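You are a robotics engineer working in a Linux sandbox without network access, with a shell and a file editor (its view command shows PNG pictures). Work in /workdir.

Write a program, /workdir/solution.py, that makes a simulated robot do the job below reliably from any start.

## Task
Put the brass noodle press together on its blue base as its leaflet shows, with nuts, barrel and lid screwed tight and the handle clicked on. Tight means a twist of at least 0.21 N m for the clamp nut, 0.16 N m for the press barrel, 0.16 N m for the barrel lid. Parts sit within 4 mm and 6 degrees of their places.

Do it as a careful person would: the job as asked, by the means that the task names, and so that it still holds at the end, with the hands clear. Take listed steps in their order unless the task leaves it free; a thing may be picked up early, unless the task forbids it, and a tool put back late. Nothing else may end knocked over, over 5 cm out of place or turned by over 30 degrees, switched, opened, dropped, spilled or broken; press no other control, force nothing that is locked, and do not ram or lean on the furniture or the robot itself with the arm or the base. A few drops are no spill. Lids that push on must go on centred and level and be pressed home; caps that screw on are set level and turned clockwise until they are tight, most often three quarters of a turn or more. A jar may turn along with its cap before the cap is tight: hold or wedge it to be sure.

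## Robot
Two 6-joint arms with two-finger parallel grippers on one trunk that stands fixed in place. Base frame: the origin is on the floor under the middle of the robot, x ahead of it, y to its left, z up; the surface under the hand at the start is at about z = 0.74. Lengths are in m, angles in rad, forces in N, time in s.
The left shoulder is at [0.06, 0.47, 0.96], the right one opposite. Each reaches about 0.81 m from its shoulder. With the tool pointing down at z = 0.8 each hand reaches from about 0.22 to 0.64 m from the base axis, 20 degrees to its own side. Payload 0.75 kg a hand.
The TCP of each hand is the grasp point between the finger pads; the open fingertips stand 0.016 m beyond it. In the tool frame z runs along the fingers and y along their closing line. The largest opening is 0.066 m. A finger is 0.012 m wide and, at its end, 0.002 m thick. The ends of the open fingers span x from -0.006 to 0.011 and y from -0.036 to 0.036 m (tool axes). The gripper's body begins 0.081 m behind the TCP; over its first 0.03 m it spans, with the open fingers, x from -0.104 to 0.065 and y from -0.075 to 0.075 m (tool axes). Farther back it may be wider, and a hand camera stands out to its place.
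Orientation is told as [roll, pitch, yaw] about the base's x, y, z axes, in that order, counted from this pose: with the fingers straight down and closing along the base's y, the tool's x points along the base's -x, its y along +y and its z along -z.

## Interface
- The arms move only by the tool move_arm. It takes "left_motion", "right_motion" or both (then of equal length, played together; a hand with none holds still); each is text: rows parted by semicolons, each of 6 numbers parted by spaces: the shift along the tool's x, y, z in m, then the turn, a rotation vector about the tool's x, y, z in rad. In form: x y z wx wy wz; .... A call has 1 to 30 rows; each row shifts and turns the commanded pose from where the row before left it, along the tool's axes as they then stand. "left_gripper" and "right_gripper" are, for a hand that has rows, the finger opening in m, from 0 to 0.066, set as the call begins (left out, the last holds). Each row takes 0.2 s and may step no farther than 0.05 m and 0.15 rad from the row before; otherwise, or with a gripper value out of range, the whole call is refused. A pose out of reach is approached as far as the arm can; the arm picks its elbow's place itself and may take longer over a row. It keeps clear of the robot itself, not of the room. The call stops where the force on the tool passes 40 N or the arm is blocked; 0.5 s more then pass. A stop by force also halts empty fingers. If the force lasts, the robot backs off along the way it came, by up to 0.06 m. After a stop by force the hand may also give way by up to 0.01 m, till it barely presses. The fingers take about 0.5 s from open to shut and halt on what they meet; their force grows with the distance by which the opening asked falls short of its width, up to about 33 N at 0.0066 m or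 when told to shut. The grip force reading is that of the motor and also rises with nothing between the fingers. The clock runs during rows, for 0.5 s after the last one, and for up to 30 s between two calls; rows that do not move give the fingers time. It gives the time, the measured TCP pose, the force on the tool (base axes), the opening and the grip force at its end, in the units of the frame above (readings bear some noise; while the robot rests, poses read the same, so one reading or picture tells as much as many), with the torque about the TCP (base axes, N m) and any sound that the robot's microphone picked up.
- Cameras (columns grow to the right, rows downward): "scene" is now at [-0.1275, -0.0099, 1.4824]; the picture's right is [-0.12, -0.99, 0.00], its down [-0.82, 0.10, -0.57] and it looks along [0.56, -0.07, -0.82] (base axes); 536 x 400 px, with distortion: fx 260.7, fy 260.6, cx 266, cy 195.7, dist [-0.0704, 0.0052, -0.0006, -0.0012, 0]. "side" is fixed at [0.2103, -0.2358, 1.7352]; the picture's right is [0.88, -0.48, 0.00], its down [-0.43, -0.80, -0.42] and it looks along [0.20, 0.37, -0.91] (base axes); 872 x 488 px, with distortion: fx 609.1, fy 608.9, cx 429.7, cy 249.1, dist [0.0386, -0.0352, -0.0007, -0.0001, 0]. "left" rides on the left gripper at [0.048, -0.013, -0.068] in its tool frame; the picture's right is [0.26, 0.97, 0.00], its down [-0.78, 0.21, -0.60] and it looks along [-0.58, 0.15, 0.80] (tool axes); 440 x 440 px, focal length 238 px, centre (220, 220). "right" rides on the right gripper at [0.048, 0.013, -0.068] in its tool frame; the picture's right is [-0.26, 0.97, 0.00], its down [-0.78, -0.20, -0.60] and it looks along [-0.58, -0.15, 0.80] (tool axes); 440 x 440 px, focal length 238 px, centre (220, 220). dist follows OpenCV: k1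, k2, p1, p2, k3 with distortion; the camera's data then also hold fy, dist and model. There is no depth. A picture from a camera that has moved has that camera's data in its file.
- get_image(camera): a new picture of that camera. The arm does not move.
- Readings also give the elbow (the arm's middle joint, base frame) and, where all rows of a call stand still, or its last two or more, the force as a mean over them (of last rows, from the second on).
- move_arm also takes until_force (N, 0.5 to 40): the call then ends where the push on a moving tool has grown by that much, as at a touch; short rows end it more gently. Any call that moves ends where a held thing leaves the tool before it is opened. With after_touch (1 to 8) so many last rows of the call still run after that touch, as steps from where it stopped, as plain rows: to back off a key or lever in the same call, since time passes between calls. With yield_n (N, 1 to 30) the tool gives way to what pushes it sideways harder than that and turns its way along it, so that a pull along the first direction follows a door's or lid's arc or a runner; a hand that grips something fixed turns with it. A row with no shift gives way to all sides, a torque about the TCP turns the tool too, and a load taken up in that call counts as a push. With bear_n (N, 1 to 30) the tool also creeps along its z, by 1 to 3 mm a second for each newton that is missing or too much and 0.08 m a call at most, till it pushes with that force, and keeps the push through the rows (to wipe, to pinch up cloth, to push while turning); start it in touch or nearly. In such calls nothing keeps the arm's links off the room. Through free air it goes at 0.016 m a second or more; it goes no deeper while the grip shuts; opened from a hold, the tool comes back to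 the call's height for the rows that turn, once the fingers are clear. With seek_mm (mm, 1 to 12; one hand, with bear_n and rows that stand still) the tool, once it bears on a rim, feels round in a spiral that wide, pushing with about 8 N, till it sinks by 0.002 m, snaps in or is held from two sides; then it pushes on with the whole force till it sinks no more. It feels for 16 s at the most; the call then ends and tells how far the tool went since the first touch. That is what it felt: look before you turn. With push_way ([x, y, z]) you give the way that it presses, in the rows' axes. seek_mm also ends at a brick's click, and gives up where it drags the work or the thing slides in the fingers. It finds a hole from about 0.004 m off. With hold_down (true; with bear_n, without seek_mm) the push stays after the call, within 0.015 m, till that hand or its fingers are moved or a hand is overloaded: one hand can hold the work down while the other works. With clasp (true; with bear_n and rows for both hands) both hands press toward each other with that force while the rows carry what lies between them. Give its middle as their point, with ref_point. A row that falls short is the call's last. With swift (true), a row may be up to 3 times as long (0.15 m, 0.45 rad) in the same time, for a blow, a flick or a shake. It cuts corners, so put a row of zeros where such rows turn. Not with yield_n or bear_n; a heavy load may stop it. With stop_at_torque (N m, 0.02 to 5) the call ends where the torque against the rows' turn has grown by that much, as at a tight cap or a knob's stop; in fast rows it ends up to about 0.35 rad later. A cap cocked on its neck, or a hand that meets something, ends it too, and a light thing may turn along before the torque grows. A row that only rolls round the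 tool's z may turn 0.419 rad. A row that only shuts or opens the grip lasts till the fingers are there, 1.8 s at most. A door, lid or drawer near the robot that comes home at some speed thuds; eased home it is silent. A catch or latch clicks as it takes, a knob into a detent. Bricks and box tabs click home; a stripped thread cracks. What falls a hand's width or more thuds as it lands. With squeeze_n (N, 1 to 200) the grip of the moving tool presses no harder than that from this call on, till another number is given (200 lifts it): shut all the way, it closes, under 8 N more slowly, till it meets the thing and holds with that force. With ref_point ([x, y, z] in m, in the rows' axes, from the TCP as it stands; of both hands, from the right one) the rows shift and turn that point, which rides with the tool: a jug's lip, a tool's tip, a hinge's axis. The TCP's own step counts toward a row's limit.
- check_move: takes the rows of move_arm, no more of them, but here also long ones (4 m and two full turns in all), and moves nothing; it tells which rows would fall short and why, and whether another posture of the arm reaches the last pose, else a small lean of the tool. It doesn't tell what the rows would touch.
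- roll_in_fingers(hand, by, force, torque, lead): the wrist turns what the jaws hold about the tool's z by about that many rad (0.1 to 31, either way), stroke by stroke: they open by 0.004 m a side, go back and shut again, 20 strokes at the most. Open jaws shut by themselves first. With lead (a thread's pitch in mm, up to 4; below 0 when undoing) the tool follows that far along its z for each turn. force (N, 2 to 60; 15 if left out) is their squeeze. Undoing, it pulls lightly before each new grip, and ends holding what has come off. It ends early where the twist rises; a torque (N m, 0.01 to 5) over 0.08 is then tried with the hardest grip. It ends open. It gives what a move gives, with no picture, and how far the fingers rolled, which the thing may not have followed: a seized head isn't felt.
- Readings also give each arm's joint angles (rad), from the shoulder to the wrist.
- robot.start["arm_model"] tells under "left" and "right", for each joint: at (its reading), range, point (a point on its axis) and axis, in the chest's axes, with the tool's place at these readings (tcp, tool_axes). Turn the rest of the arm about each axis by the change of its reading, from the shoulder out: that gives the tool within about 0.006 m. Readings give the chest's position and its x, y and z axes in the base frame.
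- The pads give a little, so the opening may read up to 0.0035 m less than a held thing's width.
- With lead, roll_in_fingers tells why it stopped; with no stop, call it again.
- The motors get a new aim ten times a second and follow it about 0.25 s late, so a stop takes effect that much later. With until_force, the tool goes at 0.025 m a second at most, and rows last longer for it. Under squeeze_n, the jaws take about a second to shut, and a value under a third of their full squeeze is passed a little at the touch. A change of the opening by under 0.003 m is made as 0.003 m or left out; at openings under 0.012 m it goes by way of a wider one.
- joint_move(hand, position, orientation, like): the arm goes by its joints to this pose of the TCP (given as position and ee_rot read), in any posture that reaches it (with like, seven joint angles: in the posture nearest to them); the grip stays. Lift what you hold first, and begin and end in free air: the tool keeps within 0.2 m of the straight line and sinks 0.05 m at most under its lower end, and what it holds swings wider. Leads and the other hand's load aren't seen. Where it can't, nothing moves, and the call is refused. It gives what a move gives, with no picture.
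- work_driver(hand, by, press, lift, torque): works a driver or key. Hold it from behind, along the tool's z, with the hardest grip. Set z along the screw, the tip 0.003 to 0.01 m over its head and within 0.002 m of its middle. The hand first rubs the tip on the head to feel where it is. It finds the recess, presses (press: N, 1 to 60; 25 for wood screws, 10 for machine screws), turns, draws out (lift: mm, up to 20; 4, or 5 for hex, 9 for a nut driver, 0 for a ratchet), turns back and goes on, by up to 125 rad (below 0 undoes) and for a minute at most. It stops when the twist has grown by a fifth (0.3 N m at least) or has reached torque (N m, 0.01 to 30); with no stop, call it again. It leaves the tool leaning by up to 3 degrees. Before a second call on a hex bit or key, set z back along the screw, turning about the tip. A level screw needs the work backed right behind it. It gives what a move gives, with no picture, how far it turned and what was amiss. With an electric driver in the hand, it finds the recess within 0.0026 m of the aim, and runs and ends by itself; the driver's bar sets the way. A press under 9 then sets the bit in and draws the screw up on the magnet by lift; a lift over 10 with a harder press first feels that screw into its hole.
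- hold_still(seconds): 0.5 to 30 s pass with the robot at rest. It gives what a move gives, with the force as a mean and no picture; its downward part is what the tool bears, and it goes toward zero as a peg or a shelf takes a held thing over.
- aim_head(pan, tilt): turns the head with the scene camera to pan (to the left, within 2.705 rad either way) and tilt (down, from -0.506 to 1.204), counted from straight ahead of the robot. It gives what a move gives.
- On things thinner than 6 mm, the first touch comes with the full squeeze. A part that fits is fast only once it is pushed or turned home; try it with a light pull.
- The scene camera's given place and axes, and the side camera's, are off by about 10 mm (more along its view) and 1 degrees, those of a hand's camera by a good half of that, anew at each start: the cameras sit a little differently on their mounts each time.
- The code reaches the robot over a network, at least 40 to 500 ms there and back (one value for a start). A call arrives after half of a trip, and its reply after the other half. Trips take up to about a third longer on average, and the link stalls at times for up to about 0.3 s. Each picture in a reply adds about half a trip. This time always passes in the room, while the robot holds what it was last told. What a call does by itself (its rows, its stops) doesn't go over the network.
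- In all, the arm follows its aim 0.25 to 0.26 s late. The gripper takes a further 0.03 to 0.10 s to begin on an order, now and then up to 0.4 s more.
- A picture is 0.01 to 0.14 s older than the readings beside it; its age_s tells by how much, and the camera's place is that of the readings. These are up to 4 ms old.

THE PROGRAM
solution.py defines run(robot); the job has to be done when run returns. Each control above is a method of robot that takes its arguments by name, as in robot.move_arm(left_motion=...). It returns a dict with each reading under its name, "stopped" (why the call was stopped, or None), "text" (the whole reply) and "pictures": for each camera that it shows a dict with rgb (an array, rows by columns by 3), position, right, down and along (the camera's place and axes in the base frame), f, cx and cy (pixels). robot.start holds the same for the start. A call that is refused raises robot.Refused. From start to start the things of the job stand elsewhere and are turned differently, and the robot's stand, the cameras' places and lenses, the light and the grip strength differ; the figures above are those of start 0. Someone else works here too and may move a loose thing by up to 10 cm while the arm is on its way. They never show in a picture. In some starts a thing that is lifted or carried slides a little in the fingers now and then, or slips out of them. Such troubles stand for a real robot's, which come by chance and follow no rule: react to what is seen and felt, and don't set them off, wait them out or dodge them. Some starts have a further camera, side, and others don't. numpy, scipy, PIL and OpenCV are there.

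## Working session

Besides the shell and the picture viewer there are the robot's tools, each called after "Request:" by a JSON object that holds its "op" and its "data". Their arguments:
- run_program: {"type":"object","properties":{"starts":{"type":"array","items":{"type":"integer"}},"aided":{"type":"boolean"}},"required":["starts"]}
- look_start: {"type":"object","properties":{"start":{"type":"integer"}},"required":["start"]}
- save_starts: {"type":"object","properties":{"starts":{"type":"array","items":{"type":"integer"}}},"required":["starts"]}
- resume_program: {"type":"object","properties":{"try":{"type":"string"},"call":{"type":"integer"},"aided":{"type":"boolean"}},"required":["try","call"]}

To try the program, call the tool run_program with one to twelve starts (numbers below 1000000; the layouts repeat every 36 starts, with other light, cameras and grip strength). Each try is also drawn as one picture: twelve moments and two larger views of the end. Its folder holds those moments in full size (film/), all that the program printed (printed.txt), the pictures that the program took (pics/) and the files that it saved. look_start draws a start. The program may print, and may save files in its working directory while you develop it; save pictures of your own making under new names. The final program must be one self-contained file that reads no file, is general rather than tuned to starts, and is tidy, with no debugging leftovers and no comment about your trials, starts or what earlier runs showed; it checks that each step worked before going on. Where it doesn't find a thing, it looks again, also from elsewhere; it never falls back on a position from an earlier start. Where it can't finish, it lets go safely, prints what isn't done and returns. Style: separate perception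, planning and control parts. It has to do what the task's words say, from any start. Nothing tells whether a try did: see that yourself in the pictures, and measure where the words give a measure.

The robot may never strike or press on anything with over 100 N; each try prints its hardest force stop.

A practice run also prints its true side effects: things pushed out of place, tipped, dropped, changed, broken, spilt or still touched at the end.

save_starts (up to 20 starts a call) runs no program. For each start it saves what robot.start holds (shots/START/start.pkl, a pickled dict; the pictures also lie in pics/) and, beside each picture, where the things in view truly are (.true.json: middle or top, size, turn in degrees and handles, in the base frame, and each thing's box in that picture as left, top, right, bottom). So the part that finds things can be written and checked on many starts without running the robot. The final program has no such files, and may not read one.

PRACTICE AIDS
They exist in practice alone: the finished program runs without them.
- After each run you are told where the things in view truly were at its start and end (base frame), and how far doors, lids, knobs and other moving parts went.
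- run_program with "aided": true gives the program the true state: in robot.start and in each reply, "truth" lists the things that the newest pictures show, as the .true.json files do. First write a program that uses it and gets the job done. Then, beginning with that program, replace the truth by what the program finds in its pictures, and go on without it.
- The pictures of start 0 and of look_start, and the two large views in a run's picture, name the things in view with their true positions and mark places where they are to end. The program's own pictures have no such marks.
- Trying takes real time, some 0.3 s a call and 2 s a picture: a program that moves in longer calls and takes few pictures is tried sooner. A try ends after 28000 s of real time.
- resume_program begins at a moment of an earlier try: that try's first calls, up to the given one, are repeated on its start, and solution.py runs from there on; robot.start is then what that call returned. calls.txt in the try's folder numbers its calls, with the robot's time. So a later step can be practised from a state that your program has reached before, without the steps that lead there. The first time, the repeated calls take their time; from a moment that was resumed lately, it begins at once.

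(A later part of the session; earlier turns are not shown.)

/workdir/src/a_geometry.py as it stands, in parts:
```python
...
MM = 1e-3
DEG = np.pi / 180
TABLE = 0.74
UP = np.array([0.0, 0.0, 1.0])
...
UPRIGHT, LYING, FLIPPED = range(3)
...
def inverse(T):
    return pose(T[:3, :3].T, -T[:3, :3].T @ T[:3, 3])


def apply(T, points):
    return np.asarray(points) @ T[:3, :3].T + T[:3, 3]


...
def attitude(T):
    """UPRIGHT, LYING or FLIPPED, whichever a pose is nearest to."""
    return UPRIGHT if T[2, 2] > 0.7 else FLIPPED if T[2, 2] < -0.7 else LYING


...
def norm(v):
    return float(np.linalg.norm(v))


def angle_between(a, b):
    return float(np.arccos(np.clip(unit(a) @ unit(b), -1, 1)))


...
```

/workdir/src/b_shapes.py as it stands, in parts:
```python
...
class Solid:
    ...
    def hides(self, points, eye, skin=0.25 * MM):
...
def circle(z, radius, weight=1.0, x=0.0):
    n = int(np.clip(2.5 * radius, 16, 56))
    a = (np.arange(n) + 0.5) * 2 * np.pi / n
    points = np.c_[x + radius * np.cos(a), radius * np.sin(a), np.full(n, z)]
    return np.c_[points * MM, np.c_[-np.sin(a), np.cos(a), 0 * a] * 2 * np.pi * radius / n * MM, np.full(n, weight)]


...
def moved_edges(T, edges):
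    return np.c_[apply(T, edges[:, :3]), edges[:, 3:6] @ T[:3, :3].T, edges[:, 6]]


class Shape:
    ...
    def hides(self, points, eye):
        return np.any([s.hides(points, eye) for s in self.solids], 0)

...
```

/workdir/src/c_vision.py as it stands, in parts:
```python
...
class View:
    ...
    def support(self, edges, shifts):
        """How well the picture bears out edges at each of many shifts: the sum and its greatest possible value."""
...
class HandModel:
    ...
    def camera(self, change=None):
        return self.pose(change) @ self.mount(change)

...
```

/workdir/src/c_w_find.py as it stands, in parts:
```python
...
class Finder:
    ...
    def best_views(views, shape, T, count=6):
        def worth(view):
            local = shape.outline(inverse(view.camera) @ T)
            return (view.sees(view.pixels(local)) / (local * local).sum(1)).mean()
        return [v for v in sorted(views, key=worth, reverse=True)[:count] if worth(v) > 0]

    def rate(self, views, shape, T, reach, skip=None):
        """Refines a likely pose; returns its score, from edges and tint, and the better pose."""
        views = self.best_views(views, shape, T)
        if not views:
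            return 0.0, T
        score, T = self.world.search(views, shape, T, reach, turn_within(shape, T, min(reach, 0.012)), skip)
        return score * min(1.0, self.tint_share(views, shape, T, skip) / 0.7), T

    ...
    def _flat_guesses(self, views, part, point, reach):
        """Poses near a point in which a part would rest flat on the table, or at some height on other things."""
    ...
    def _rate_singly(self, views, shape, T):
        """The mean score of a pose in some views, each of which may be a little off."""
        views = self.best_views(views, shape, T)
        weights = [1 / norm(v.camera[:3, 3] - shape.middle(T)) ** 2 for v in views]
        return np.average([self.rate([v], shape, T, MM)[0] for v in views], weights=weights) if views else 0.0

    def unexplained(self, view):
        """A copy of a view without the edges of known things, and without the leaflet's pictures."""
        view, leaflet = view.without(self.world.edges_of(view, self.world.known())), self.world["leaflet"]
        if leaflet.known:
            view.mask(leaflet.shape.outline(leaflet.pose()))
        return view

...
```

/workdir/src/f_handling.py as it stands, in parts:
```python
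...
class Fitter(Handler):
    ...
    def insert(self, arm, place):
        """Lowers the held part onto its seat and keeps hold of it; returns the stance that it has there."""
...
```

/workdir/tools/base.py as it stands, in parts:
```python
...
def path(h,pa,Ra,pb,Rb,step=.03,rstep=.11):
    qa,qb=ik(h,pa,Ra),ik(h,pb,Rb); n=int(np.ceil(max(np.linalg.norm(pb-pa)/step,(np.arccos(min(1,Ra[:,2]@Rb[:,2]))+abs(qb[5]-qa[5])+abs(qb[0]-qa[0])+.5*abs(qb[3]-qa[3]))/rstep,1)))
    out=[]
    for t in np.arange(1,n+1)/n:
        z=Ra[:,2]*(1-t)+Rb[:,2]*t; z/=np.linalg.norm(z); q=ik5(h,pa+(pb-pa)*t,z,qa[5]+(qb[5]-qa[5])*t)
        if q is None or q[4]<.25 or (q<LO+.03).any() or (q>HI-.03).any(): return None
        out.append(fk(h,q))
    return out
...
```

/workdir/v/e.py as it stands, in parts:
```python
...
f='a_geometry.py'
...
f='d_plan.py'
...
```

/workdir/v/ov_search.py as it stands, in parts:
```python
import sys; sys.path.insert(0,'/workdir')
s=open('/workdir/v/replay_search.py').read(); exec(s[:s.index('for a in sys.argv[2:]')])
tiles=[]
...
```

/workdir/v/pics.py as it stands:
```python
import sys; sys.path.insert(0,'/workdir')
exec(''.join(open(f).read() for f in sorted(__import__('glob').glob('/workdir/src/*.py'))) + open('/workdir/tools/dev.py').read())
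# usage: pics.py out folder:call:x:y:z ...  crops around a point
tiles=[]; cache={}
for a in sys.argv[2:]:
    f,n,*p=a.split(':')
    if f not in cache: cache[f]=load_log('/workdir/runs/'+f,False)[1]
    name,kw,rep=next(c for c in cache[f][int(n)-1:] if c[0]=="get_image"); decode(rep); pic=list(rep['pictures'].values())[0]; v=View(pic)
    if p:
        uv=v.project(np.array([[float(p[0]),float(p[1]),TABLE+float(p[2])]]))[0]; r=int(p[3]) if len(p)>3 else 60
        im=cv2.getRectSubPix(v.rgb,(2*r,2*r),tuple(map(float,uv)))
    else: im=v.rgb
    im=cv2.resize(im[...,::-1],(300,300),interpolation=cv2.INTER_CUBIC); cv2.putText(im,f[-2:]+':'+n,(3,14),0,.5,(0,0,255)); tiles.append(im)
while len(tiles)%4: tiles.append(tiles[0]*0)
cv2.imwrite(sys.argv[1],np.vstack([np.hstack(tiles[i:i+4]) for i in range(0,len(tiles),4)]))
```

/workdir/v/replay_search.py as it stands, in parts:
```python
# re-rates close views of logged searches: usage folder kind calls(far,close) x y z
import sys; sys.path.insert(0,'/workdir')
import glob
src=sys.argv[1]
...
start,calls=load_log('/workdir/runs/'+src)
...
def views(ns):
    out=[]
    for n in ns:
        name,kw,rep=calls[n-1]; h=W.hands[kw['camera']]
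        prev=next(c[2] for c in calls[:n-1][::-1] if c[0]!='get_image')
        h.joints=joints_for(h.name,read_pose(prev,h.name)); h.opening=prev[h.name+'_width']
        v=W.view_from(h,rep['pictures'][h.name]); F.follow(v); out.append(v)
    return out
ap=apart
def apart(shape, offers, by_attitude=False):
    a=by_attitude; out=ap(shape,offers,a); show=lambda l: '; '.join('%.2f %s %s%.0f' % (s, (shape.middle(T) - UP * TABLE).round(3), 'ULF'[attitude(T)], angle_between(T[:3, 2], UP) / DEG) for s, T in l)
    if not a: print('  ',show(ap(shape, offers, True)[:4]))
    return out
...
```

```bash
cd /workdir; cat > v/marks.py <<'EOF'
import sys; sys.path.insert(0,'/workdir')
s=open('/workdir/v/replay_search.py').read(); exec(s[:s.index('ap=apart')])
MARKS={'nut':np.vstack([circle(0,8.05),circle(4.5,8.05)]),'lid':np.vstack([circle(0,22.7),circle(11.5,22.6,.5)])}
for a in sys.argv[2:]:
    name,n,x,y,label=a.split(':'); n=int(n); sh=W[name].shape
    for g in ('nut 1','nut 2','lid','plunger'): W[g].local=None
    pics=[k for k in range(n-11,n+1) if calls[k-1][0]=='get_image']
    vs=views(pics); p=np.array([float(x),float(y),TABLE]); vs=[F.unexplained(v) for v in vs]
    flat=[F.rate(vs,sh,T,4*MM) for T in F._flat_guesses(vs,W[name],p,.025)]
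    best={attitude(T):T for _,T in apart(sh,flat,True)[::-1]}
    if FLIPPED not in best or UPRIGHT not in best: print(a,'none'); continue
    out=[]
    for v in F.best_views(vs,sh,best[FLIPPED]):
        sc,T=F.rate([v],sh,best[FLIPPED],MM); e=MARKS[W[name].kind]; e=moved_edges(T,e[~sh.hides(e[:,:3],apply(inverse(T),v.camera[:3,3]))]); f,pz=v.support(e,np.zeros((1,3)))
        out.append('%.0fcm/%.0fd %.2f'%(100*norm(v.camera[:3,3]-T[:3,3]),angle_between(v.camera[:3,3]-T[:3,3],UP)/DEG,f[0]/(pz[0]+1e-6)))
    print(src[:3],name,label,'U %.2f F %.2f'%tuple(F._rate_singly(vs,sh,best[k]) for k in (UPRIGHT,FLIPPED)),' | '.join(out),flush=True)
EOF
(python3 v/marks.py 031_start4 "nut 1:95:.298:-.056:F" "lid:260:.272:-.009:F" "lid:331:.42:-.292:F"; python3 v/marks.py 031_start9 "nut 1:97:.3:.069:F" "nut 1:160:.301:-.125:F" "lid:300:.397:-.175:F" "lid:376:.356:-.194:U"; python3 v/marks.py 031_start6 "nut 1:107:.346:-.119:F" "nut 1:152:.288:.078:F") > v/o1.txt &
(python3 v/marks.py 029_start1 "lid:70:.582:.1:U" "nut 1:211:.473:-.148:U" "nut 1:161:.326:.162:U";  python3 v/marks.py 029_start7 "nut 1:71:.384:-.096:U"; python3 v/marks.py 029_start22 "nut 1:166:.396:.138:U"; python3 v/marks.py 029_start13 "nut 1:151:.377:.175:F";  python3 v/marks.py 028_start4 "nut 1:93:.308:-.103:U") > v/o2.txt; wait; cat v/o1.txt v/o2.txt; awk '$1>=328 && $1<=352' runs/031_start9/dev.txt | grep -E "look|put_down" | cut -c1-150; python3 v/pics.py v/a.png 031_start9:339 031_start9:345 031_start9:346 031_start9:351 031_start4:95:.3:-.055:.008:45 031_start9:97:.3:.069:.008:45 031_start6:107:.345:-.118:.008:45 031_start4:331:.42:-.292:.008:70
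```

```text
031 nut 1 F U 0.68 F 0.62 15cm/31d 0.57 | 15cm/36d 0.43 | 15cm/35d 0.49 | 29cm/14d 0.55 | 29cm/13d 0.57 | 29cm/14d 0.59
031 lid F U 0.63 F 0.68 16cm/31d 0.81 | 16cm/36d 0.82 | 16cm/37d 0.77 | 28cm/10d 0.80 | 30cm/22d 0.66
031 lid F U 0.66 F 0.65 24cm/37d 0.74 | 24cm/40d 0.72 | 24cm/41d 0.70 | 28cm/9d 0.84 | 28cm/8d 0.87 | 28cm/15d 0.79
031 nut 1 F U 0.72 F 0.68 13cm/34d 0.58 | 13cm/36d 0.59 | 13cm/38d 0.55 | 27cm/14d 0.62 | 27cm/14d 0.59 | 27cm/14d 0.62
031 nut 1 F U 0.69 F 0.61 14cm/33d 0.53 | 14cm/35d 0.46 | 14cm/36d 0.54 | 28cm/14d 0.61 | 28cm/14d 0.64 | 28cm/14d 0.68
031 lid F U 0.64 F 0.73 15cm/37d 0.79 | 15cm/35d 0.84 | 15cm/36d 0.83 | 28cm/19d 0.84 | 28cm/20d 0.88 | 28cm/23d 0.88
031 lid U U 0.74 F 0.43 15cm/37d 0.01 | 15cm/33d 0.01 | 15cm/35d 0.01 | 27cm/15d 0.13 | 27cm/14d 0.07 | 28cm/14d 0.15
031 nut 1 F U 0.67 F 0.63 15cm/34d 0.51 | 15cm/31d 0.56 | 15cm/34d 0.52 | 41cm/49d 0.77
031 nut 1 F U 0.73 F 0.69 15cm/32d 0.64 | 15cm/35d 0.55 | 15cm/34d 0.57 | 29cm/13d 0.63 | 29cm/12d 0.54 | 29cm/14d 0.61
029 lid U U 0.71 F 0.41 19cm/30d 0.01 | 19cm/35d 0.00 | 28cm/27d 0.02 | 29cm/32d 0.09 | 29cm/24d 0.07
029 nut 1 U U 0.78 F 0.60 17cm/14d 0.06 | 24cm/10d 0.23 | 27cm/8d 0.24 | 28cm/10d 0.17 | 29cm/20d 0.27
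029 nut 1 U U 0.76 F 0.59 17cm/17d 0.07 | 17cm/17d 0.03 | 29cm/15d 0.30 | 29cm/15d 0.31 | 29cm/15d 0.35
029 nut 1 U U 0.72 F 0.54 17cm/18d 0.03 | 17cm/18d 0.07 | 29cm/15d 0.29 | 29cm/16d 0.24 | 29cm/16d 0.33
029 nut 1 U U 0.78 F 0.59 17cm/16d 0.02 | 17cm/17d 0.16 | 28cm/9d 0.14 | 28cm/11d 0.19 | 31cm/24d 0.23 | 32cm/14d 0.25
029 nut 1 F U 0.74 F 0.65 21cm/14d 0.23 | 21cm/14d 0.38 | 27cm/13d 0.33 | 31cm/7d 0.42 | 28cm/21d 0.62 | 29cm/24d 0.70
028 nut 1 U U 0.77 F 0.60 17cm/15d 0.18 | 17cm/15d 0.06 | 28cm/9d 0.16 | 29cm/12d 0.20 | 29cm/17d 0.23
328        look r 0.1deg 0.9mm di:0.61 pl:0.59 ha:0.61
330        look r 0.5deg 1.3mm nu2:0.44 di:0.67 li:0.57 ha:0.54
336        look r 0.0deg 0.9mm nu2:0.61 di:0.70 li*0.54 ha:0.51
336 t948 put_down right 
339        look r 0.3deg 0.8mm pl:0.62 li*0.55 ha:0.77
345        look r 0.1deg 5.8mm pl:0.63(7.5mm 0.0deg) li:0.51 ha:0.44
348        look r 0.1deg 0.6mm nu2:0.58 li:0.39 ha:0.54
```

View /workdir/v/a.png

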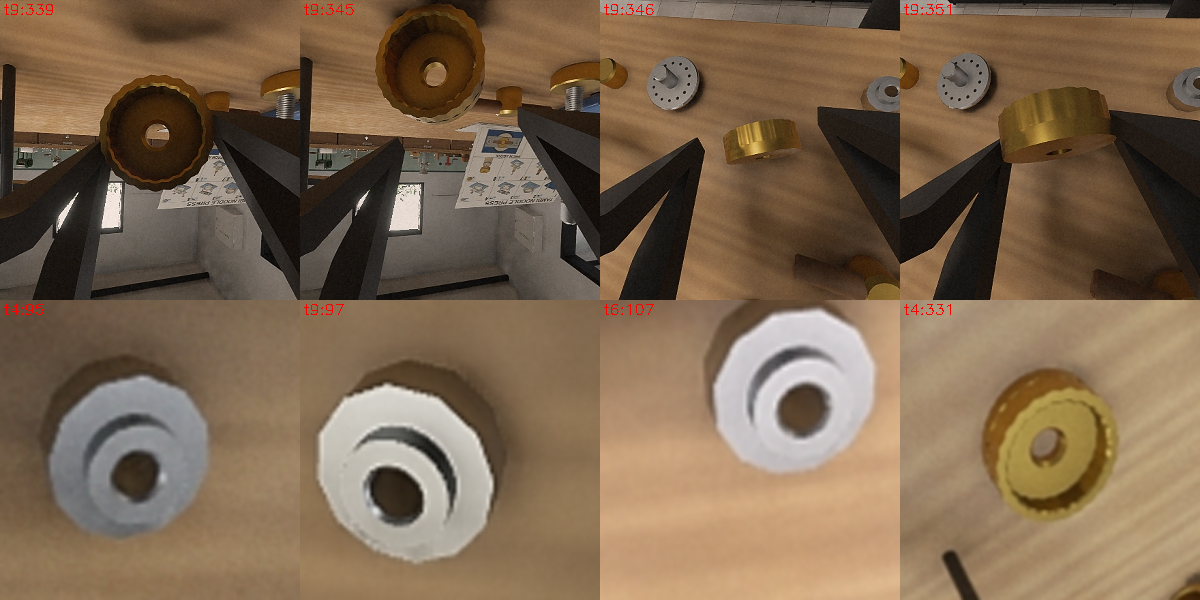

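```bash
cd /workdir; ls; wc -l src/*.py final_027.py solution.py; cat tools/build.sh
```

```text
data
exp
final_027.py
pics
runs
shots
solution.py
src
src_old1
src_old2
src_old3
src_old4
src_old5
src_old6
start0
starts.txt
tools
v
   204 src/a_geometry.py
   268 src/b_shapes.py
   426 src/c_vision.py
   376 src/c_w_find.py
   458 src/d_plan.py
   162 src/e_control.py
   400 src/f_handling.py
   209 src/g_job.py
  2297 final_027.py
  2705 solution.py
  7505 total
#!/bin/bash
# usage: build.sh [experiment file]  -> solution.py with dev harness ; build.sh final -> clean
cd /workdir
if [ "$1" = final ]; then cat src/*.py > solution.py; else cat src/*.py tools/dev.py $@ > solution.py; fi
python3 -c "import ast;ast.parse(open('solution.py').read())"
```

```bash
cd /workdir; cat src/b_shapes.py src/c_w_find.py
```

```text
# ======================================================================================
# Perception: shapes of the things (sizes in mm, origin under the middle, z up)
# ======================================================================================

def slab_interval(origin, ray, low, high):
    ray = np.where(np.abs(ray) < 1e-9, 1e-9, ray)
    a, b = (low - origin) / ray, (high - origin) / ray
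    return np.minimum(a, b), np.maximum(a, b)


def cylinder_interval(origin, ray, radius):
    a = (ray[:, :2] ** 2).sum(1) + 1e-12
    b = (origin[:, :2] * ray[:, :2]).sum(1)
    disc = b * b - a * ((origin[:, :2] ** 2).sum(1) - radius ** 2)
    root = np.sqrt(np.maximum(disc, 0))
    return np.where(disc > 0, (-b - root) / a, 9.0), np.where(disc > 0, (-b + root) / a, -9.0)


class Solid:
    """A tube, or a box if `size` holds two half widths; it runs from z0 to z1 in `frame`."""

    def __init__(self, z0, z1, size, bore=0.0, x=0.0, frame=None, outline=1.0):
        self.z0, self.z1, self.bore = z0 * MM, z1 * MM, bore * MM
        self.size = np.asarray(size) * MM
        self.round = self.size.ndim == 0
        self.frame = pose(p=(x * MM, 0, 0)) if frame is None else frame
        self.back = inverse(self.frame)
        self.outline = outline if self.round else 0.0

    def moved(self, T):
        moved = copy.copy(self)
        moved.frame, moved.back = T @ self.frame, inverse(T @ self.frame)
        return moved

    def hides(self, points, eye, skin=0.25 * MM):
        origin = apply(self.back, points)
        ray = apply(self.back, eye) - origin
        spans = [slab_interval(origin[:, 2], ray[:, 2], self.z0 + skin, self.z1 - skin)]
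        if self.round:
            spans.append(cylinder_interval(origin, ray, self.size - skin))
        else:
            spans += [slab_interval(origin[:, i], ray[:, i], skin - self.size[i], self.size[i] - skin)
                      for i in (0, 1)]
        enter = np.maximum(np.max([s[0] for s in spans], 0), 0)
        leave = np.minimum(np.min([s[1] for s in spans], 0), 1)
        hit = enter < leave
        if self.bore:
            bore_in, bore_out = cylinder_interval(origin, ray, self.bore + skin)
            hit &= (bore_in > enter) | (bore_out < leave)
        return hit

    def distance(self, points):
        p = apply(self.back, points)
        along = np.maximum(self.z0 - p[:, 2], p[:, 2] - self.z1)
        if self.round:
            radial = np.hypot(p[:, 0], p[:, 1])
            gaps = [along, np.maximum(radial - self.size, (self.bore or -1) - radial)]
        else:
            gaps = [along, np.abs(p[:, 0]) - self.size[0], np.abs(p[:, 1]) - self.size[1]]
        return np.linalg.norm(np.maximum(gaps, 0), axis=0) + np.minimum(np.max(gaps, 0), 0)

    def crest(self, up):
        """Points along the top of a tube that lies on its side, `up` being the way up."""
        top = unit((self.back[:3, :3] @ up)[:2]) * self.size / MM
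        return apply(self.frame, line((*top, self.z0 / MM), (*top, self.z1 / MM), spacing=2)[:, :3])

    def silhouette(self, eye):
        e = apply(self.back, eye)
        spread = np.arccos(min(1.0, self.size / max(np.hypot(e[0], e[1]), 1e-6)))
        sides = []
        for a in (heading(e) - spread, heading(e) + spread):
            x, y = self.size / MM * np.cos(a), self.size / MM * np.sin(a)
            sides.append(line((x, y, self.z0 / MM), (x, y, self.z1 / MM), self.outline))
        return moved_edges(self.frame, np.vstack(sides))


def line(a, b, weight=1.0, spacing=4.0):
    """Edge samples: rows of point, tangent as long as the sample, weight."""
    a, b = np.array(a, float), np.array(b, float)
    n = int(np.clip(norm(b - a) / spacing, 4, 28))
    t = (np.arange(n)[:, None] + 0.5) / n
    return np.c_[(a + (b - a) * t) * MM, np.tile((b - a) / n * MM, (n, 1)), np.full(n, weight)]


def circle(z, radius, weight=1.0, x=0.0):
    n = int(np.clip(2.5 * radius, 16, 56))
    a = (np.arange(n) + 0.5) * 2 * np.pi / n
    points = np.c_[x + radius * np.cos(a), radius * np.sin(a), np.full(n, z)]
    return np.c_[points * MM, np.c_[-np.sin(a), np.cos(a), 0 * a] * 2 * np.pi * radius / n * MM, np.full(n, weight)]


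def rectangle(z, half_x, half_y, weight=1.0):
    corners = [(half_x, half_y, z), (-half_x, half_y, z), (-half_x, -half_y, z), (half_x, -half_y, z)]
    return np.vstack([line(corners[i - 1], corners[i], weight) for i in range(4)])


def moved_edges(T, edges):
    return np.c_[apply(T, edges[:, :3]), edges[:, 3:6] @ T[:3, :3].T, edges[:, 6]]


class Shape:
    """Solids, edges and a patch of known tint. `period` is the turn after which it looks the same (0: any).

    `underside` holds edges that show only from below, and `bulk` the solids that a hand has to keep clear of.
    """

    def __init__(self, solids, edges, tint, patches, radius, height, period=0.0, bulk=None, underside=()):
        self.solids, self.bulk = solids, bulk or solids
        self.fixed_edges, self.underside = np.vstack(edges), list(underside)
        self.tint, self.patch = tint, np.vstack(patches)[:, :3]
        self.radius, self.height, self.period = radius * MM, height * MM, period
        self.extent = np.hypot(self.radius, self.height / 2)

    def joined(self, others):
        """This shape with others on it, each given with its pose."""
        whole = copy.copy(self)
        whole.solids = self.solids + [s.moved(T) for shape, T in others for s in shape.solids]
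        whole.fixed_edges = np.vstack([self.fixed_edges] + [moved_edges(T, shape.fixed_edges) for shape, T in others])
        return whole

    def filling(self):
        """Points within the solids."""
        steps = np.arange(-0.1, 0.14, 0.012)
        grid = np.stack(np.meshgrid(steps, steps, steps), -1).reshape(-1, 3) + (0.004, 0.004, 0.0055)
        return grid[self.distance(grid) < -0.5 * MM]

    @property
    def upside_down(self):
        return pose(rot_y(np.pi), UP * self.height)

    def middle(self, T):
        return apply(T, (0, 0, self.height / 2))

    def outline(self, T):
        return apply(T, self.fixed_edges[:, :3])

    def tinted(self, T, eye):
        """The points at which the tint shows from `eye`; steep faces are left out, since they mirror the table."""
        if attitude(T) == LYING and self.solids[0].round:
            return apply(T, self.solids[0].crest(T[2, :3]))
        eye = apply(inverse(T), eye)
        return apply(T, self.patch[~self.hides(self.patch, eye)] if eye[2] > self.height else self.patch)

    def edges(self, eye):
        silhouettes = [s.silhouette(eye) for s in self.solids if s.outline]
        return np.vstack([self.fixed_edges] + silhouettes + (self.underside if eye[2] < 0 else []))

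    def hides(self, points, eye):
        return np.any([s.hides(points, eye) for s in self.solids], 0)

    def distance(self, points):
        return np.min([s.distance(points) for s in self.bulk], 0)


POST_X = 78.0
HANDLE_BAR = pose(rot_y(np.pi / 2), (0, 0, 20 * MM))
LEAFLET_FACE = pose(rot_x(61 * DEG), (0, -21 * MM, 133.5 * MM))
SHAPES = {
    "base": Shape(
        [Solid(5.5, 15, (99.5, 61.5)), Solid(15, 19.5, 56.7, 53, outline=0)]
        + [Solid(15, 84.7, 8.2, x=x) for x in (-POST_X, POST_X)]
        + [Solid(84.7, 108, 3.9, x=x, outline=0.6) for x in (-POST_X, POST_X)],
        [rectangle(15, 99.5, 61.5), rectangle(6, 99.7, 61.7, 0.5), circle(18, 52.9, 0.6), circle(15, 56.7, 0.4)]
        + [circle(z, r, w, x) for x in (-POST_X, POST_X)
           for z, r, w in ((84.7, 8.3, 1), (15, 8.2, 0.4), (109.2, 3.0, 0.7))],
        "cool", [rectangle(15, 91, 53)], 118, 109, np.pi),
    "dish": Shape(
        [Solid(0, 30, 51.5, 49.5, outline=0.4), Solid(0, 2.5, 51.5, outline=0)],
        [circle(29.5, 52.0), circle(1, 51.2, 0.4)],
        "grey", [circle(3, 25), circle(16, 49)], 52, 30),
    "bridge": Shape(
        [Solid(0, 9, (95, 29), 15), Solid(9, 16.7, 25.3, 21.2, outline=0)],
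        [rectangle(9, 95, 29), rectangle(0, 95, 29, 0.4), circle(9, 4.45, 1, -POST_X), circle(9, 4.45, 1, POST_X),
         circle(9, 14.9), circle(15.3, 21.2, 0.6), circle(16.7, 25.3, 0.6), circle(9, 25.3, 0.4)],
        "grey", [rectangle(9, 66, 22)], 99, 17, np.pi),
    "nut": Shape(
        [Solid(4.5, 15, 14.7, 3.8, outline=0.5), Solid(0, 4.5, 8, 3.8, outline=0.5)],
        [circle(15, 14.75), circle(15, 3.8), circle(4.5, 14.75, 0.4), circle(0, 8.05, 0.4)],
        "grey", [circle(15, 9.5)], 15, 15, bulk=[Solid(0, 15, 14.7)],
        underside=[circle(4.5, 14.75, 0.6), circle(0, 3.8), circle(0, 8.05, 0.6), circle(4.5, 8.05, 0.5)]),
    "die": Shape(
        [Solid(0, 14.8, 20.4, outline=0.6)],
        [circle(16, 18.9, 0.7), circle(14.8, 20.4), circle(1, 20.3, 0.5)],
        "brass", [circle(16, 8), circle(16, 15)], 20.5, 16, underside=[circle(0, 19.5)]),
    "barrel": Shape(
        [Solid(0, 18.6, 29.7, 26, outline=0.7), Solid(10, 18.6, 29.7, 18.2, outline=0), Solid(18.6, 94.5, 22.2, 18.2)],
        [circle(0, 29.7, 0.6), circle(18.6, 29.8), circle(18.6, 22.2, 0.6), circle(94.5, 22.2), circle(94, 18.2)],
        "brass", [circle(18.7, 26), circle(40, 22.3), circle(70, 22.3)], 30, 95),
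    "plunger": Shape(
        [Solid(0, 13.5, 17.2, outline=0.6), Solid(13.5, 125.5, 5.4)],
        [circle(13.5, 17.0), circle(1, 17.2, 0.5), circle(126, 4.5, 0.7)],
        "brass", [circle(13.5, 11.5), circle(7, 17.3)], 17.5, 126),
    "lid": Shape(
        [Solid(0, 19, 27.8, 22.7, outline=0.5), Solid(11.5, 19, 27.8, 6, outline=0)],
        [circle(19, 27.9), circle(19, 6.0), circle(0, 27.9, 0.5)],
        "brass", [circle(19, 13), circle(19, 23)], 28, 19, bulk=[Solid(0, 19, 27.8, 6)],
        underside=[circle(0, 27.9, 0.3), circle(0, 22.7, 0.8), circle(11.5, 6.0), circle(11.5, 22.6, 0.5)]),
    "handle": Shape(
        [Solid(0, 25.2, 14, outline=0.6), Solid(-55, 55, 7.5, frame=HANDLE_BAR)],
        [circle(28, 11.0), circle(25.2, 14.0, 0.7), circle(0, 13.9, 0.4)]
        + [moved_edges(HANDLE_BAR, circle(z, 7.0, 0.6)) for z in (-55, 55)],
        "brass", [circle(28, 6)], 55, 28, np.pi, underside=[circle(0, 13.9, 0.6)]),
    "leaflet": Shape(
        [Solid(-70, 0, (210, 150), frame=LEAFLET_FACE)],
        [moved_edges(LEAFLET_FACE, rectangle(0, 210, 150))],
        "grey", [moved_edges(LEAFLET_FACE, line((-190, -138, 0), (190, -138, 0)))], 270, 265, 2 * np.pi),
    "stand": Shape(
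        [Solid(122, 130.5, 97, 76, outline=0)], [circle(130.5, 97), circle(130.5, 76)],
        "grey", [circle(130.5, 87)], 97, 143, bulk=[Solid(0, 143, 97)]),
    "spreader": Shape(
        [Solid(0, 12, 28, outline=0), Solid(12, 29, 6)], [circle(12, 28), circle(29, 6, 0.6)],
        "grey", [circle(12, 14)], 29, 29),
    "cap": Shape(
        [Solid(0, 16, 14.5, outline=0.5)], [circle(16.5, 13.3), circle(0, 14.7, 0.4)],
        "brass", [circle(16, 7)], 15, 16),
    "knob": Shape(
        [Solid(0, 18, 13.3, outline=0.5)], [circle(18.5, 13), circle(0, 13.3, 0.4)],
        "red", [circle(18, 7)], 14, 18),
}

# How parts rest on the table other than upright.
ON_SIDE = {kind: pose(rot_y(lean * DEG) @ rot_z(spin * DEG), UP * height * MM) for kind, (lean, spin, height) in {
    "nut": (90, 0, 14.5), "die": (90, 0, 20.4), "barrel": (96, 0, 31.6), "plunger": (96, 0, 18.5),
    "lid": (90, 0, 27.8), "handle": (90, 90, 14)}.items()}
ON_TOP = {kind: SHAPES[kind].upside_down for kind in ("nut", "barrel", "lid", "handle")}

PINCH = np.array([0.0035, 0.0, 0.0125])


def finger_edges(opening):
    """The outline of both fingers as the hand's camera sees it, in tool axes."""
    y, edges = opening / 2 / MM, []
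    for s in (-1, 1):
        edges += [line((-17.3, s * (y + 4.5), -30), (-0.9, s * y, 15), spacing=3),
                  line((0.1, s * y, 16), (7.7, s * y, 16), spacing=3),
                  line((8.9, s * (y + 3.4), 15), (15.9, s * (y + 17.6), -19), spacing=3)]
    return np.vstack(edges)


def finger_points(opening, side):
    """Points on one finger, in tool axes."""
    z = np.array([16, 11, 5, -2, -10, -19, -29, -40, -51, -62, -73])
    low, high, inner, outer = (np.interp(-z, (-16, 19, 57), v)
                               for v in ((-1, -14, -28), (9, 16, 23), (0, 3.5, 7), (3, 17.5, 29)))
    return np.vstack([np.c_[x, side * (y + opening / 2 / MM), z]
                      for x in (low, (low + high) / 2, high) for y in (inner, outer)]) * MM


def box_points(*spans, spacing=17):
    axes = [np.linspace(low, high, int((high - low) / spacing) + 2) for low, high in spans]
    points = np.stack(np.meshgrid(*axes), -1).reshape(-1, 3)
    return points[np.any((points == points.min(0)) | (points == points.max(0)), 1)] * MM


GRIPPER_BODY = np.vstack([box_points((-30, 18), (-76, 76), (-103, -78)),
                          box_points((-40, 24), (-24, 24), (-210, -100), spacing=25),
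                          box_points((32, 65), (-22, 22), (-93, -75)),
                          box_points((-115, -60), (-22, 22), (-142, -98), spacing=23)])


def gripper_points(opening):
    """Points on the gripper in tool axes, and the room that each needs."""
    fingers = np.vstack([finger_points(opening, side) for side in (-1, 1)])
    room = np.r_[np.interp(fingers[:, 2], (-0.06, TIP), (4 * MM, 0.5 * MM)), np.full(len(GRIPPER_BODY), 7 * MM)]
    return np.vstack([fingers, GRIPPER_BODY]), room


# ======================================================================================
# Perception: finding things whose place is not known
# ======================================================================================

PARTS = ("base", "dish", "bridge", "nut 1", "nut 2", "die", "barrel", "plunger", "lid", "handle")
LOOK_ALIKES = ("spreader", "cap", "knob")
BYSTANDERS = ("leaflet", "stand") + LOOK_ALIKES
IN_HAND_SPREAD = np.r_[1.5 * DEG, 2.5 * DEG, 1.5 * DEG, 1.2 * MM, 0.5 * MM, 1.2 * MM]
SEATED_SPREAD = np.r_[[1.5 * DEG] * 3, [1.2 * MM] * 3]
FALL_LEVELS = np.r_[0, 9, 15, 19.5, 27:88:6, 94, 101, 109, 117] * MM
LEANING_ODDS = 0.88


def has_tint(rgb, tint):
    """Which colours are of a tint; glare passes for brass too."""
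    red, green, blue = np.moveaxis(np.log(rgb.astype(float) + 6), -1, 0)
    warm, yellow, glare = red - green, green - blue, rgb[..., 1] > 243
    return {"grey": (np.abs(warm) < 0.12) & (np.abs(yellow) < 0.15),
            "brass": (yellow > 0.11) & (yellow > 1.85 * warm) | glare,
            "wood": (warm > 0.08) & (yellow > warm * 0.8) & (yellow < 0.45),
            "blue": (warm < -0.06) & (yellow < -0.05),
            "cool": (warm < 0.05) & (yellow < 0.03),
            "red": (warm > 0.3) & (yellow < 0.2)}[tint]


def blue_plate(view):
    """The pose of the patch of blue on the table that is as large as the press's base, or None."""
    step = 3 * MM
    axes = np.arange(0.15, 0.85, step), np.arange(-0.55, 0.55, step), [TABLE + 0.015]
    grid = np.stack(np.meshgrid(*axes), -1)[:, :, 0]
    uv = view.project(grid)
    blue = (has_tint(sample(view.rgb, uv), "blue") & view.sees(uv)).astype(np.uint8)
    blue = cv2.morphologyEx(cv2.morphologyEx(blue, cv2.MORPH_CLOSE, np.ones((5, 5))), cv2.MORPH_OPEN, np.ones((3, 3)))
< truncated lines 304-378 >
...end((ON_SIDE[kind], np.arange(0, 2 * np.pi, step)))
    if kind in ON_TOP and fallen:
        ways.append((ON_TOP[kind], yaws))
    return ways


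def turn_within(shape, T, reach):
    """The turn about the upright that shifts a shape's outline by about `reach`; none where it would not show."""
    return reach / max(shape.radius, shape.height) if shape.period or attitude(T) == LYING else 0.0


def apart(shape, offers, by_attitude=False):
    """Offers of (score, pose), the best first: one for each place, or for each attitude at a place."""
    def alike(A, B):
        return norm(shape.middle(A) - shape.middle(B)) < 0.025 and (not by_attitude or attitude(A) == attitude(B))

    kept = []
    for score, T in sorted(offers, key=lambda offer: -offer[0]):
        if score > 0.1 and not any(alike(T, better) for _, better in kept):
            kept.append((score, T))
    return kept


class Finder:
    """Finds things in views, and follows the parts from picture to picture."""

    def __init__(self, world):
        self.world = world

    def parts(self):
        return [t for t in self.world.known() if t.name in PARTS]

    def colours(self, view, shape, T, skip):
        """The colours that a view shows where a shape at T would show its tint."""
        points = shape.tinted(T, view.camera[:3, 3])
        uv = view.project(points[~self.world.hidden(view, points, skip)])
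        return sample(view.rgb, uv[view.sees(uv)])

    def tint_share(self, views, shape, T, skip):
        counts = [(has_tint(c, shape.tint).sum(), len(c)) for c in (self.colours(v, shape, T, skip) for v in views)]
        right, seen = np.array([1 / norm(v.camera[:3, 3] - T[:3, 3]) ** 2 for v in views]) @ counts
        return right / (seen + 1e-6)

    @staticmethod
    def leeway(shape, T, things):
        """The gap from a shape at T to the nearest of some things; it is negative where they overlap."""
        def gap(a, A, b, B):
            points = apply(inverse(B) @ A, np.vstack([a.fixed_edges[:, :3], a.patch, a.filling]))
            return np.min([s.distance(points) for s in b.solids])
        near = [(t.shape, t.pose()) for t in things
                if norm(t.shape.middle(t.pose()) - shape.middle(T)) < t.shape.extent + shape.extent + 0.01]
        return min([0.01] + [min(gap(shape, T, *other), gap(*other, shape, T)) for other in near])

    def is_free(self, shape, T):
        return self.leeway(shape, T, self.world.known()) > -0.9 * MM

    def can_rest(self, shape, T):
        """Whether a shape at T is over the free table, about touches that or a part, and pierces neither."""
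        middle, others = shape.middle(T), [t for t in self.world.known() if t.name in BYSTANDERS]
        within_others = any(t.shape.distance(apply(inverse(t.pose()), [middle])) < 0 for t in others)
        if within_others or self.world.inland(middle) < 0:
            return False
        return -4 * MM < min(self.leeway(shape, T, self.parts()), shape.outline(T)[:, 2].min() - TABLE) < 5 * MM

    @staticmethod
    def best_views(views, shape, T, count=6):
        def worth(view):
            local = shape.outline(inverse(view.camera) @ T)
            return (view.sees(view.pixels(local)) / (local * local).sum(1)).mean()
        return [v for v in sorted(views, key=worth, reverse=True)[:count] if worth(v) > 0]

    def rate(self, views, shape, T, reach, skip=None):
        """Refines a likely pose; returns its score, from edges and tint, and the better pose."""
        views = self.best_views(views, shape, T)
        if not views:
            return 0.0, T
        score, T = self.world.search(views, shape, T, reach, turn_within(shape, T, min(reach, 0.012)), skip)
        return score * min(1.0, self.tint_share(views, shape, T, skip) / 0.7), T

    def offers(self, sweep, kind, shape):
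        """Likely poses of a thing on the table, with their scores."""
        for rest, yaws in resting_ways(kind):
            for T in sweep.candidates(shape, rest, yaws, 5 if len(yaws) > 1 else 12):
                if kind == "base" or self.is_free(shape, T):
                    yield self.rate(sweep.views, shape, T, 0.03 if kind == "leaflet" else 5 * MM)

    def find(self, things, views, low, high, least):
        """Gives places to the unknown things that the views show in a box on the table."""
        things = [t for t in things if not t.known]
        sweep = Sweep(views, low, high)
        offers = [(score, T, kind) for kind in sorted({t.kind for t in things})
                  for score, T in self.offers(sweep, kind, SHAPES[kind])]
        for score, T, kind in sorted(offers, key=lambda offer: 0.12 * (offer[2] in BYSTANDERS) - offer[0]):
            thing = next((t for t in things if t.kind == kind and not t.known), None)
            if thing and score > least and self.is_free(thing.shape, T):
                self.world.put(thing, T, on_table_spread(2.5 * MM, 2 * DEG))

    def find_on_table(self, things, views, low, high):
        """Takes the plain things first, and the faint ones once these have set the cameras right."""
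        alike = [t for t in map(self.world.things.get, LOOK_ALIKES)
                 if not t.known or np.all((t.place[:2] > low) & (t.place[:2] < high))]
        for least in (0.6, 0.45):
            for thing in alike:
                thing.local = None
            self.find(things + alike, views, low, high, least)
            self.world.refit(views, [t for t in self.parts() if not t.missed])

    def _flat_guesses(self, views, part, point, reach):
        """Poses near a point in which a part would rest flat on the table, or at some height on other things."""
        shape = part.shape
        sweep = Sweep(views, point[:2] - reach - shape.extent, point[:2] + reach + shape.extent)
        for (rest, yaws), level in itertools.product(resting_ways(part.kind, fallen=True), FALL_LEVELS):
            poses = sweep.candidates(shape, raised(rest, level), yaws, 12)
            poses = (T for T in poses if np.abs(shape.middle(T) - point)[:2].max() < reach and self.can_rest(shape, T))
            yield from itertools.islice(poses, 2 if level else 8)

    def _leaning_guesses(self, views, shape, T):
        """The poses into which a shape settles when it is fitted to views from T, and from leans all round."""
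        middle, views = shape.middle(T), self.best_views(views, shape, T, 4)
        leans = [rot_z(way)[0] * angle for angle in (0.2, 0.55) for way in np.arange(6) * np.pi / 3 + angle]
        for lean in [np.zeros(3)] + leans:
            start = pose(rot(lean), middle) @ shifted(T, UP * norm(lean) * shape.radius / 2 - middle)
            fitted = self.world.fit_freely(views, shape, self.world.search(views, shape, start, 6 * MM)[1])
            if self.can_rest(shape, fitted):
                yield fitted

    def _rate_singly(self, views, shape, T):
        """The mean score of a pose in some views, each of which may be a little off."""
        views = self.best_views(views, shape, T)
        weights = [1 / norm(v.camera[:3, 3] - shape.middle(T)) ** 2 for v in views]
        return np.average([self.rate([v], shape, T, MM)[0] for v in views], weights=weights) if views else 0.0

    def unexplained(self, view):
        """A copy of a view without the edges of known things, and without the leaflet's pictures."""
        view, leaflet = view.without(self.world.edges_of(view, self.world.known())), self.world["leaflet"]
        if leaflet.known:
            view.mask(leaflet.shape.outline(leaflet.pose()))
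        return view

    def guesses(self, views, part, point, reach, seated):
        """Scores and poses of a part that may lie anyhow near a point: one for each place, the best first."""
        shape = part.shape
        views = [self.unexplained(view) for view in views]
        seated = [T for T in seated if np.abs(shape.middle(T) - point)[:2].max() < reach]
        flat = [self.rate(views, shape, T, 4 * MM) for T in [*seated, *self._flat_guesses(views, part, point, reach)]]
        offers = []
        for _, T in apart(shape, flat, by_attitude=True)[:4]:
            offers.append((self._rate_singly(views, shape, T), T))
            for leaning in self._leaning_guesses(views, shape, T):
                offers.append((LEANING_ODDS * self._rate_singly(views, shape, leaning), leaning))
        return apart(shape, offers)

    def find_press(self, views):
        """Finds the base anew, with what is built on it, near where it was."""
        base = self.world["base"]
        last, on_it = base.pose(), [t for t in self.parts() if t.parent is base]
        base.local = None
        sweep = Sweep(views, last[:2, 3] - 0.24, last[:2, 3] + 0.24)
        press = base.shape.joined([(t.shape, t.local) for t in on_it])
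        offers = [self.rate(views, press, last, 0.012), *self.offers(sweep, "base", press)]
        score, T = max(offers, key=lambda offer: offer[0])
        base.local = last
        if score > 0.4:
            self.world.put(base, spun(T, np.pi * (T[:3, 0] @ last[:3, 0] < 0)), on_table_spread(2.5 * MM, 2 * DEG))
            self.world.refit(views, [t for t in self.parts() if not t.missed])

    def outline_table(self, views, low, high):
        """Notes how far the table reaches: over the wood that the views agree on, and under all things."""
        grid = Sweep(views, low, high).grid[::3, ::3]
        votes = np.zeros((2,) + grid.shape[:2])
        for view in views:
            uv = view.project(grid)
            seen = view.sees(uv) & (np.linalg.norm(grid - view.camera[:3, 3], axis=-1) < 0.55)
            votes += seen & has_tint(sample(view.rgb, uv), "wood"), seen
        wood = cv2.morphologyEx(np.uint8(votes[0] >= np.maximum(2, 0.8 * votes[1])), cv2.MORPH_OPEN, np.ones((5, 5)))
        feet = np.vstack([t.shape.outline(t.pose()) for t in self.parts()])
        self.world.table = cv2.convexHull(np.float32(np.vstack([grid[wood > 0], feet])[:, :2]))

    def align(self, view, thing, reach, turn):
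        """Fits a camera whose pose may be far off to one thing; tells whether that worked."""
        _, T = self.world.search([view], thing.shape, thing.pose(), reach, turn, thing)
        return bool(self.world.update(view, [thing], [(thing, T)], 4 + 40 * reach, least=0.45))

    def _guess_in_hand(self, view, thing):
        """Where a held thing lies if it has slid or swung between the pads, else None."""
        frame = view.hand.pose() @ pose(rot_x(np.pi / 2), PINCH)
        near, _ = self.world.search([view], thing.shape, thing.pose(), 1.5 * MM, 2 * DEG, thing, frame)
        reach = 0.013 + 0.12 * thing.shape.height
        far, T = self.world.search([view], thing.shape, thing.pose(), reach, 20 * DEG, thing, frame)
        return T if far > max(1.35 * near, 0.4) else None

    def _catch_camera(self, view, things):
        """Shifts a hand's estimate if its picture shows all that stands still displaced alike."""
        edges = self.world.edges_of(view, things)
        edges = edges[view.sees(view.project(edges[:, :3]))]
        if len(edges) < 30:
            return
        step = 2 * np.percentile(np.linalg.norm(edges[:, :3] - view.camera[:3, 3], axis=1), 25) / view.focal
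        edges = edges[::1 + len(edges) // 200]

        def best(count):
            steps = np.arange(-count, count + 1) * step
            shifts = np.stack(np.meshgrid(steps, steps, steps[count % 3::3]), -1).reshape(-1, 3) @ view.camera[:3, :3].T
            found, possible = view.support(edges, shifts)
            score = found / (0.5 * (possible + possible.max()) + 20)
            return score.max(), shifts[score.argmax()]

        near, _ = best(1)
        if near < 0.45:
            far, shift = best(min(int(0.009 / step) + 1, 16))
            if far > max(0.45, 1.3 * near):
                self.world.shift_hand(view, -shift)

    def follow(self, view):
        """Updates the parts from a picture, and marks those that aren't where they were."""
        world, parts, base = self.world, self.parts(), self.world["base"]
        world.loosen(base, on_table_spread(0.15 * MM, 0.05 * DEG))
        for thing in parts:
            if thing.parent is view.hand:
                world.loosen(thing, IN_HAND_SPREAD / 2)
                T = self._guess_in_hand(view, thing)
                if T is not None:
                    world.put(thing, T, IN_HAND_SPREAD * 1.5, view.hand)
        gone = [t for t in parts if t.missed or self.is_absent(view, t)]
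        self._catch_camera(view, [t for t in parts if t not in gone and not t.held])
        matched = world.update(view, [t for t in parts if t not in gone])

        def unseen(things, length):
            near = [t for t in things if norm(t.place - view.camera[:3, 3]) < 0.3]
            return sum(t.seen for t in near) > length and not any(t in matched for t in things)

        base.missed |= base in gone or unseen([base] + [t for t in parts if t.parent is base], 500)
        for thing in parts:
            loose = thing.parent is None and thing is not base and not thing.fallen
            if loose and (thing in gone or unseen([thing], 150)):
                thing.missed = not self.confirm(view, thing, thing.pose(), on_table_spread(2 * MM, 2 * DEG))

    def is_absent(self, view, thing):
        """Whether the bare table shows where a thing is thought to be."""
        colours = self.colours(view, thing.shape, thing.pose(), thing)
        return (len(colours) > 12 and norm(thing.place - view.camera[:3, 3]) < 0.35
                and has_tint(colours, thing.shape.tint).mean() < 0.15 and has_tint(colours, "wood").mean() > 0.5)

    def confirm(self, view, thing, T, spread, parent=None, reach=0.012):
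        """Looks for a thing close to T; if it is there, its estimate starts anew from the picture."""
        score, T = self.world.search([view], thing.shape, T, reach, turn_within(thing.shape, T, reach), thing)
        tints = has_tint(self.colours(view, thing.shape, T, thing), thing.shape.tint)
        if score < (0.55 if len(tints) > 8 and tints.mean() < 0.4 else 0.4):
            return False
        self.world.put(thing, T, spread, parent)
        self.world.update(view, [t for t in self.parts() if not t.missed], spread=2.0)
        return thing.match > 0.3

    def find_seated(self, views, part, upright, leaning):
        """Looks for a part on the press, near the best of some poses; leaning ones must fit clearly better."""
        views = self.best_views(views, part.shape, upright[0])

        def best(poses):
            offers = [self.world.search(views, part.shape, T, 4 * MM, 0, part) for T in poses]
            return max(offers, key=lambda offer: offer[0])

        if not views:
            return False
        score, T = best(upright)
        if score < 0.55:
            score, T = max((1.2 * score, T), best(leaning), key=lambda offer: offer[0])
        return any(self.confirm(view, part, T, SEATED_SPREAD, self.world["base"], 4 * MM) for view in views)
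```

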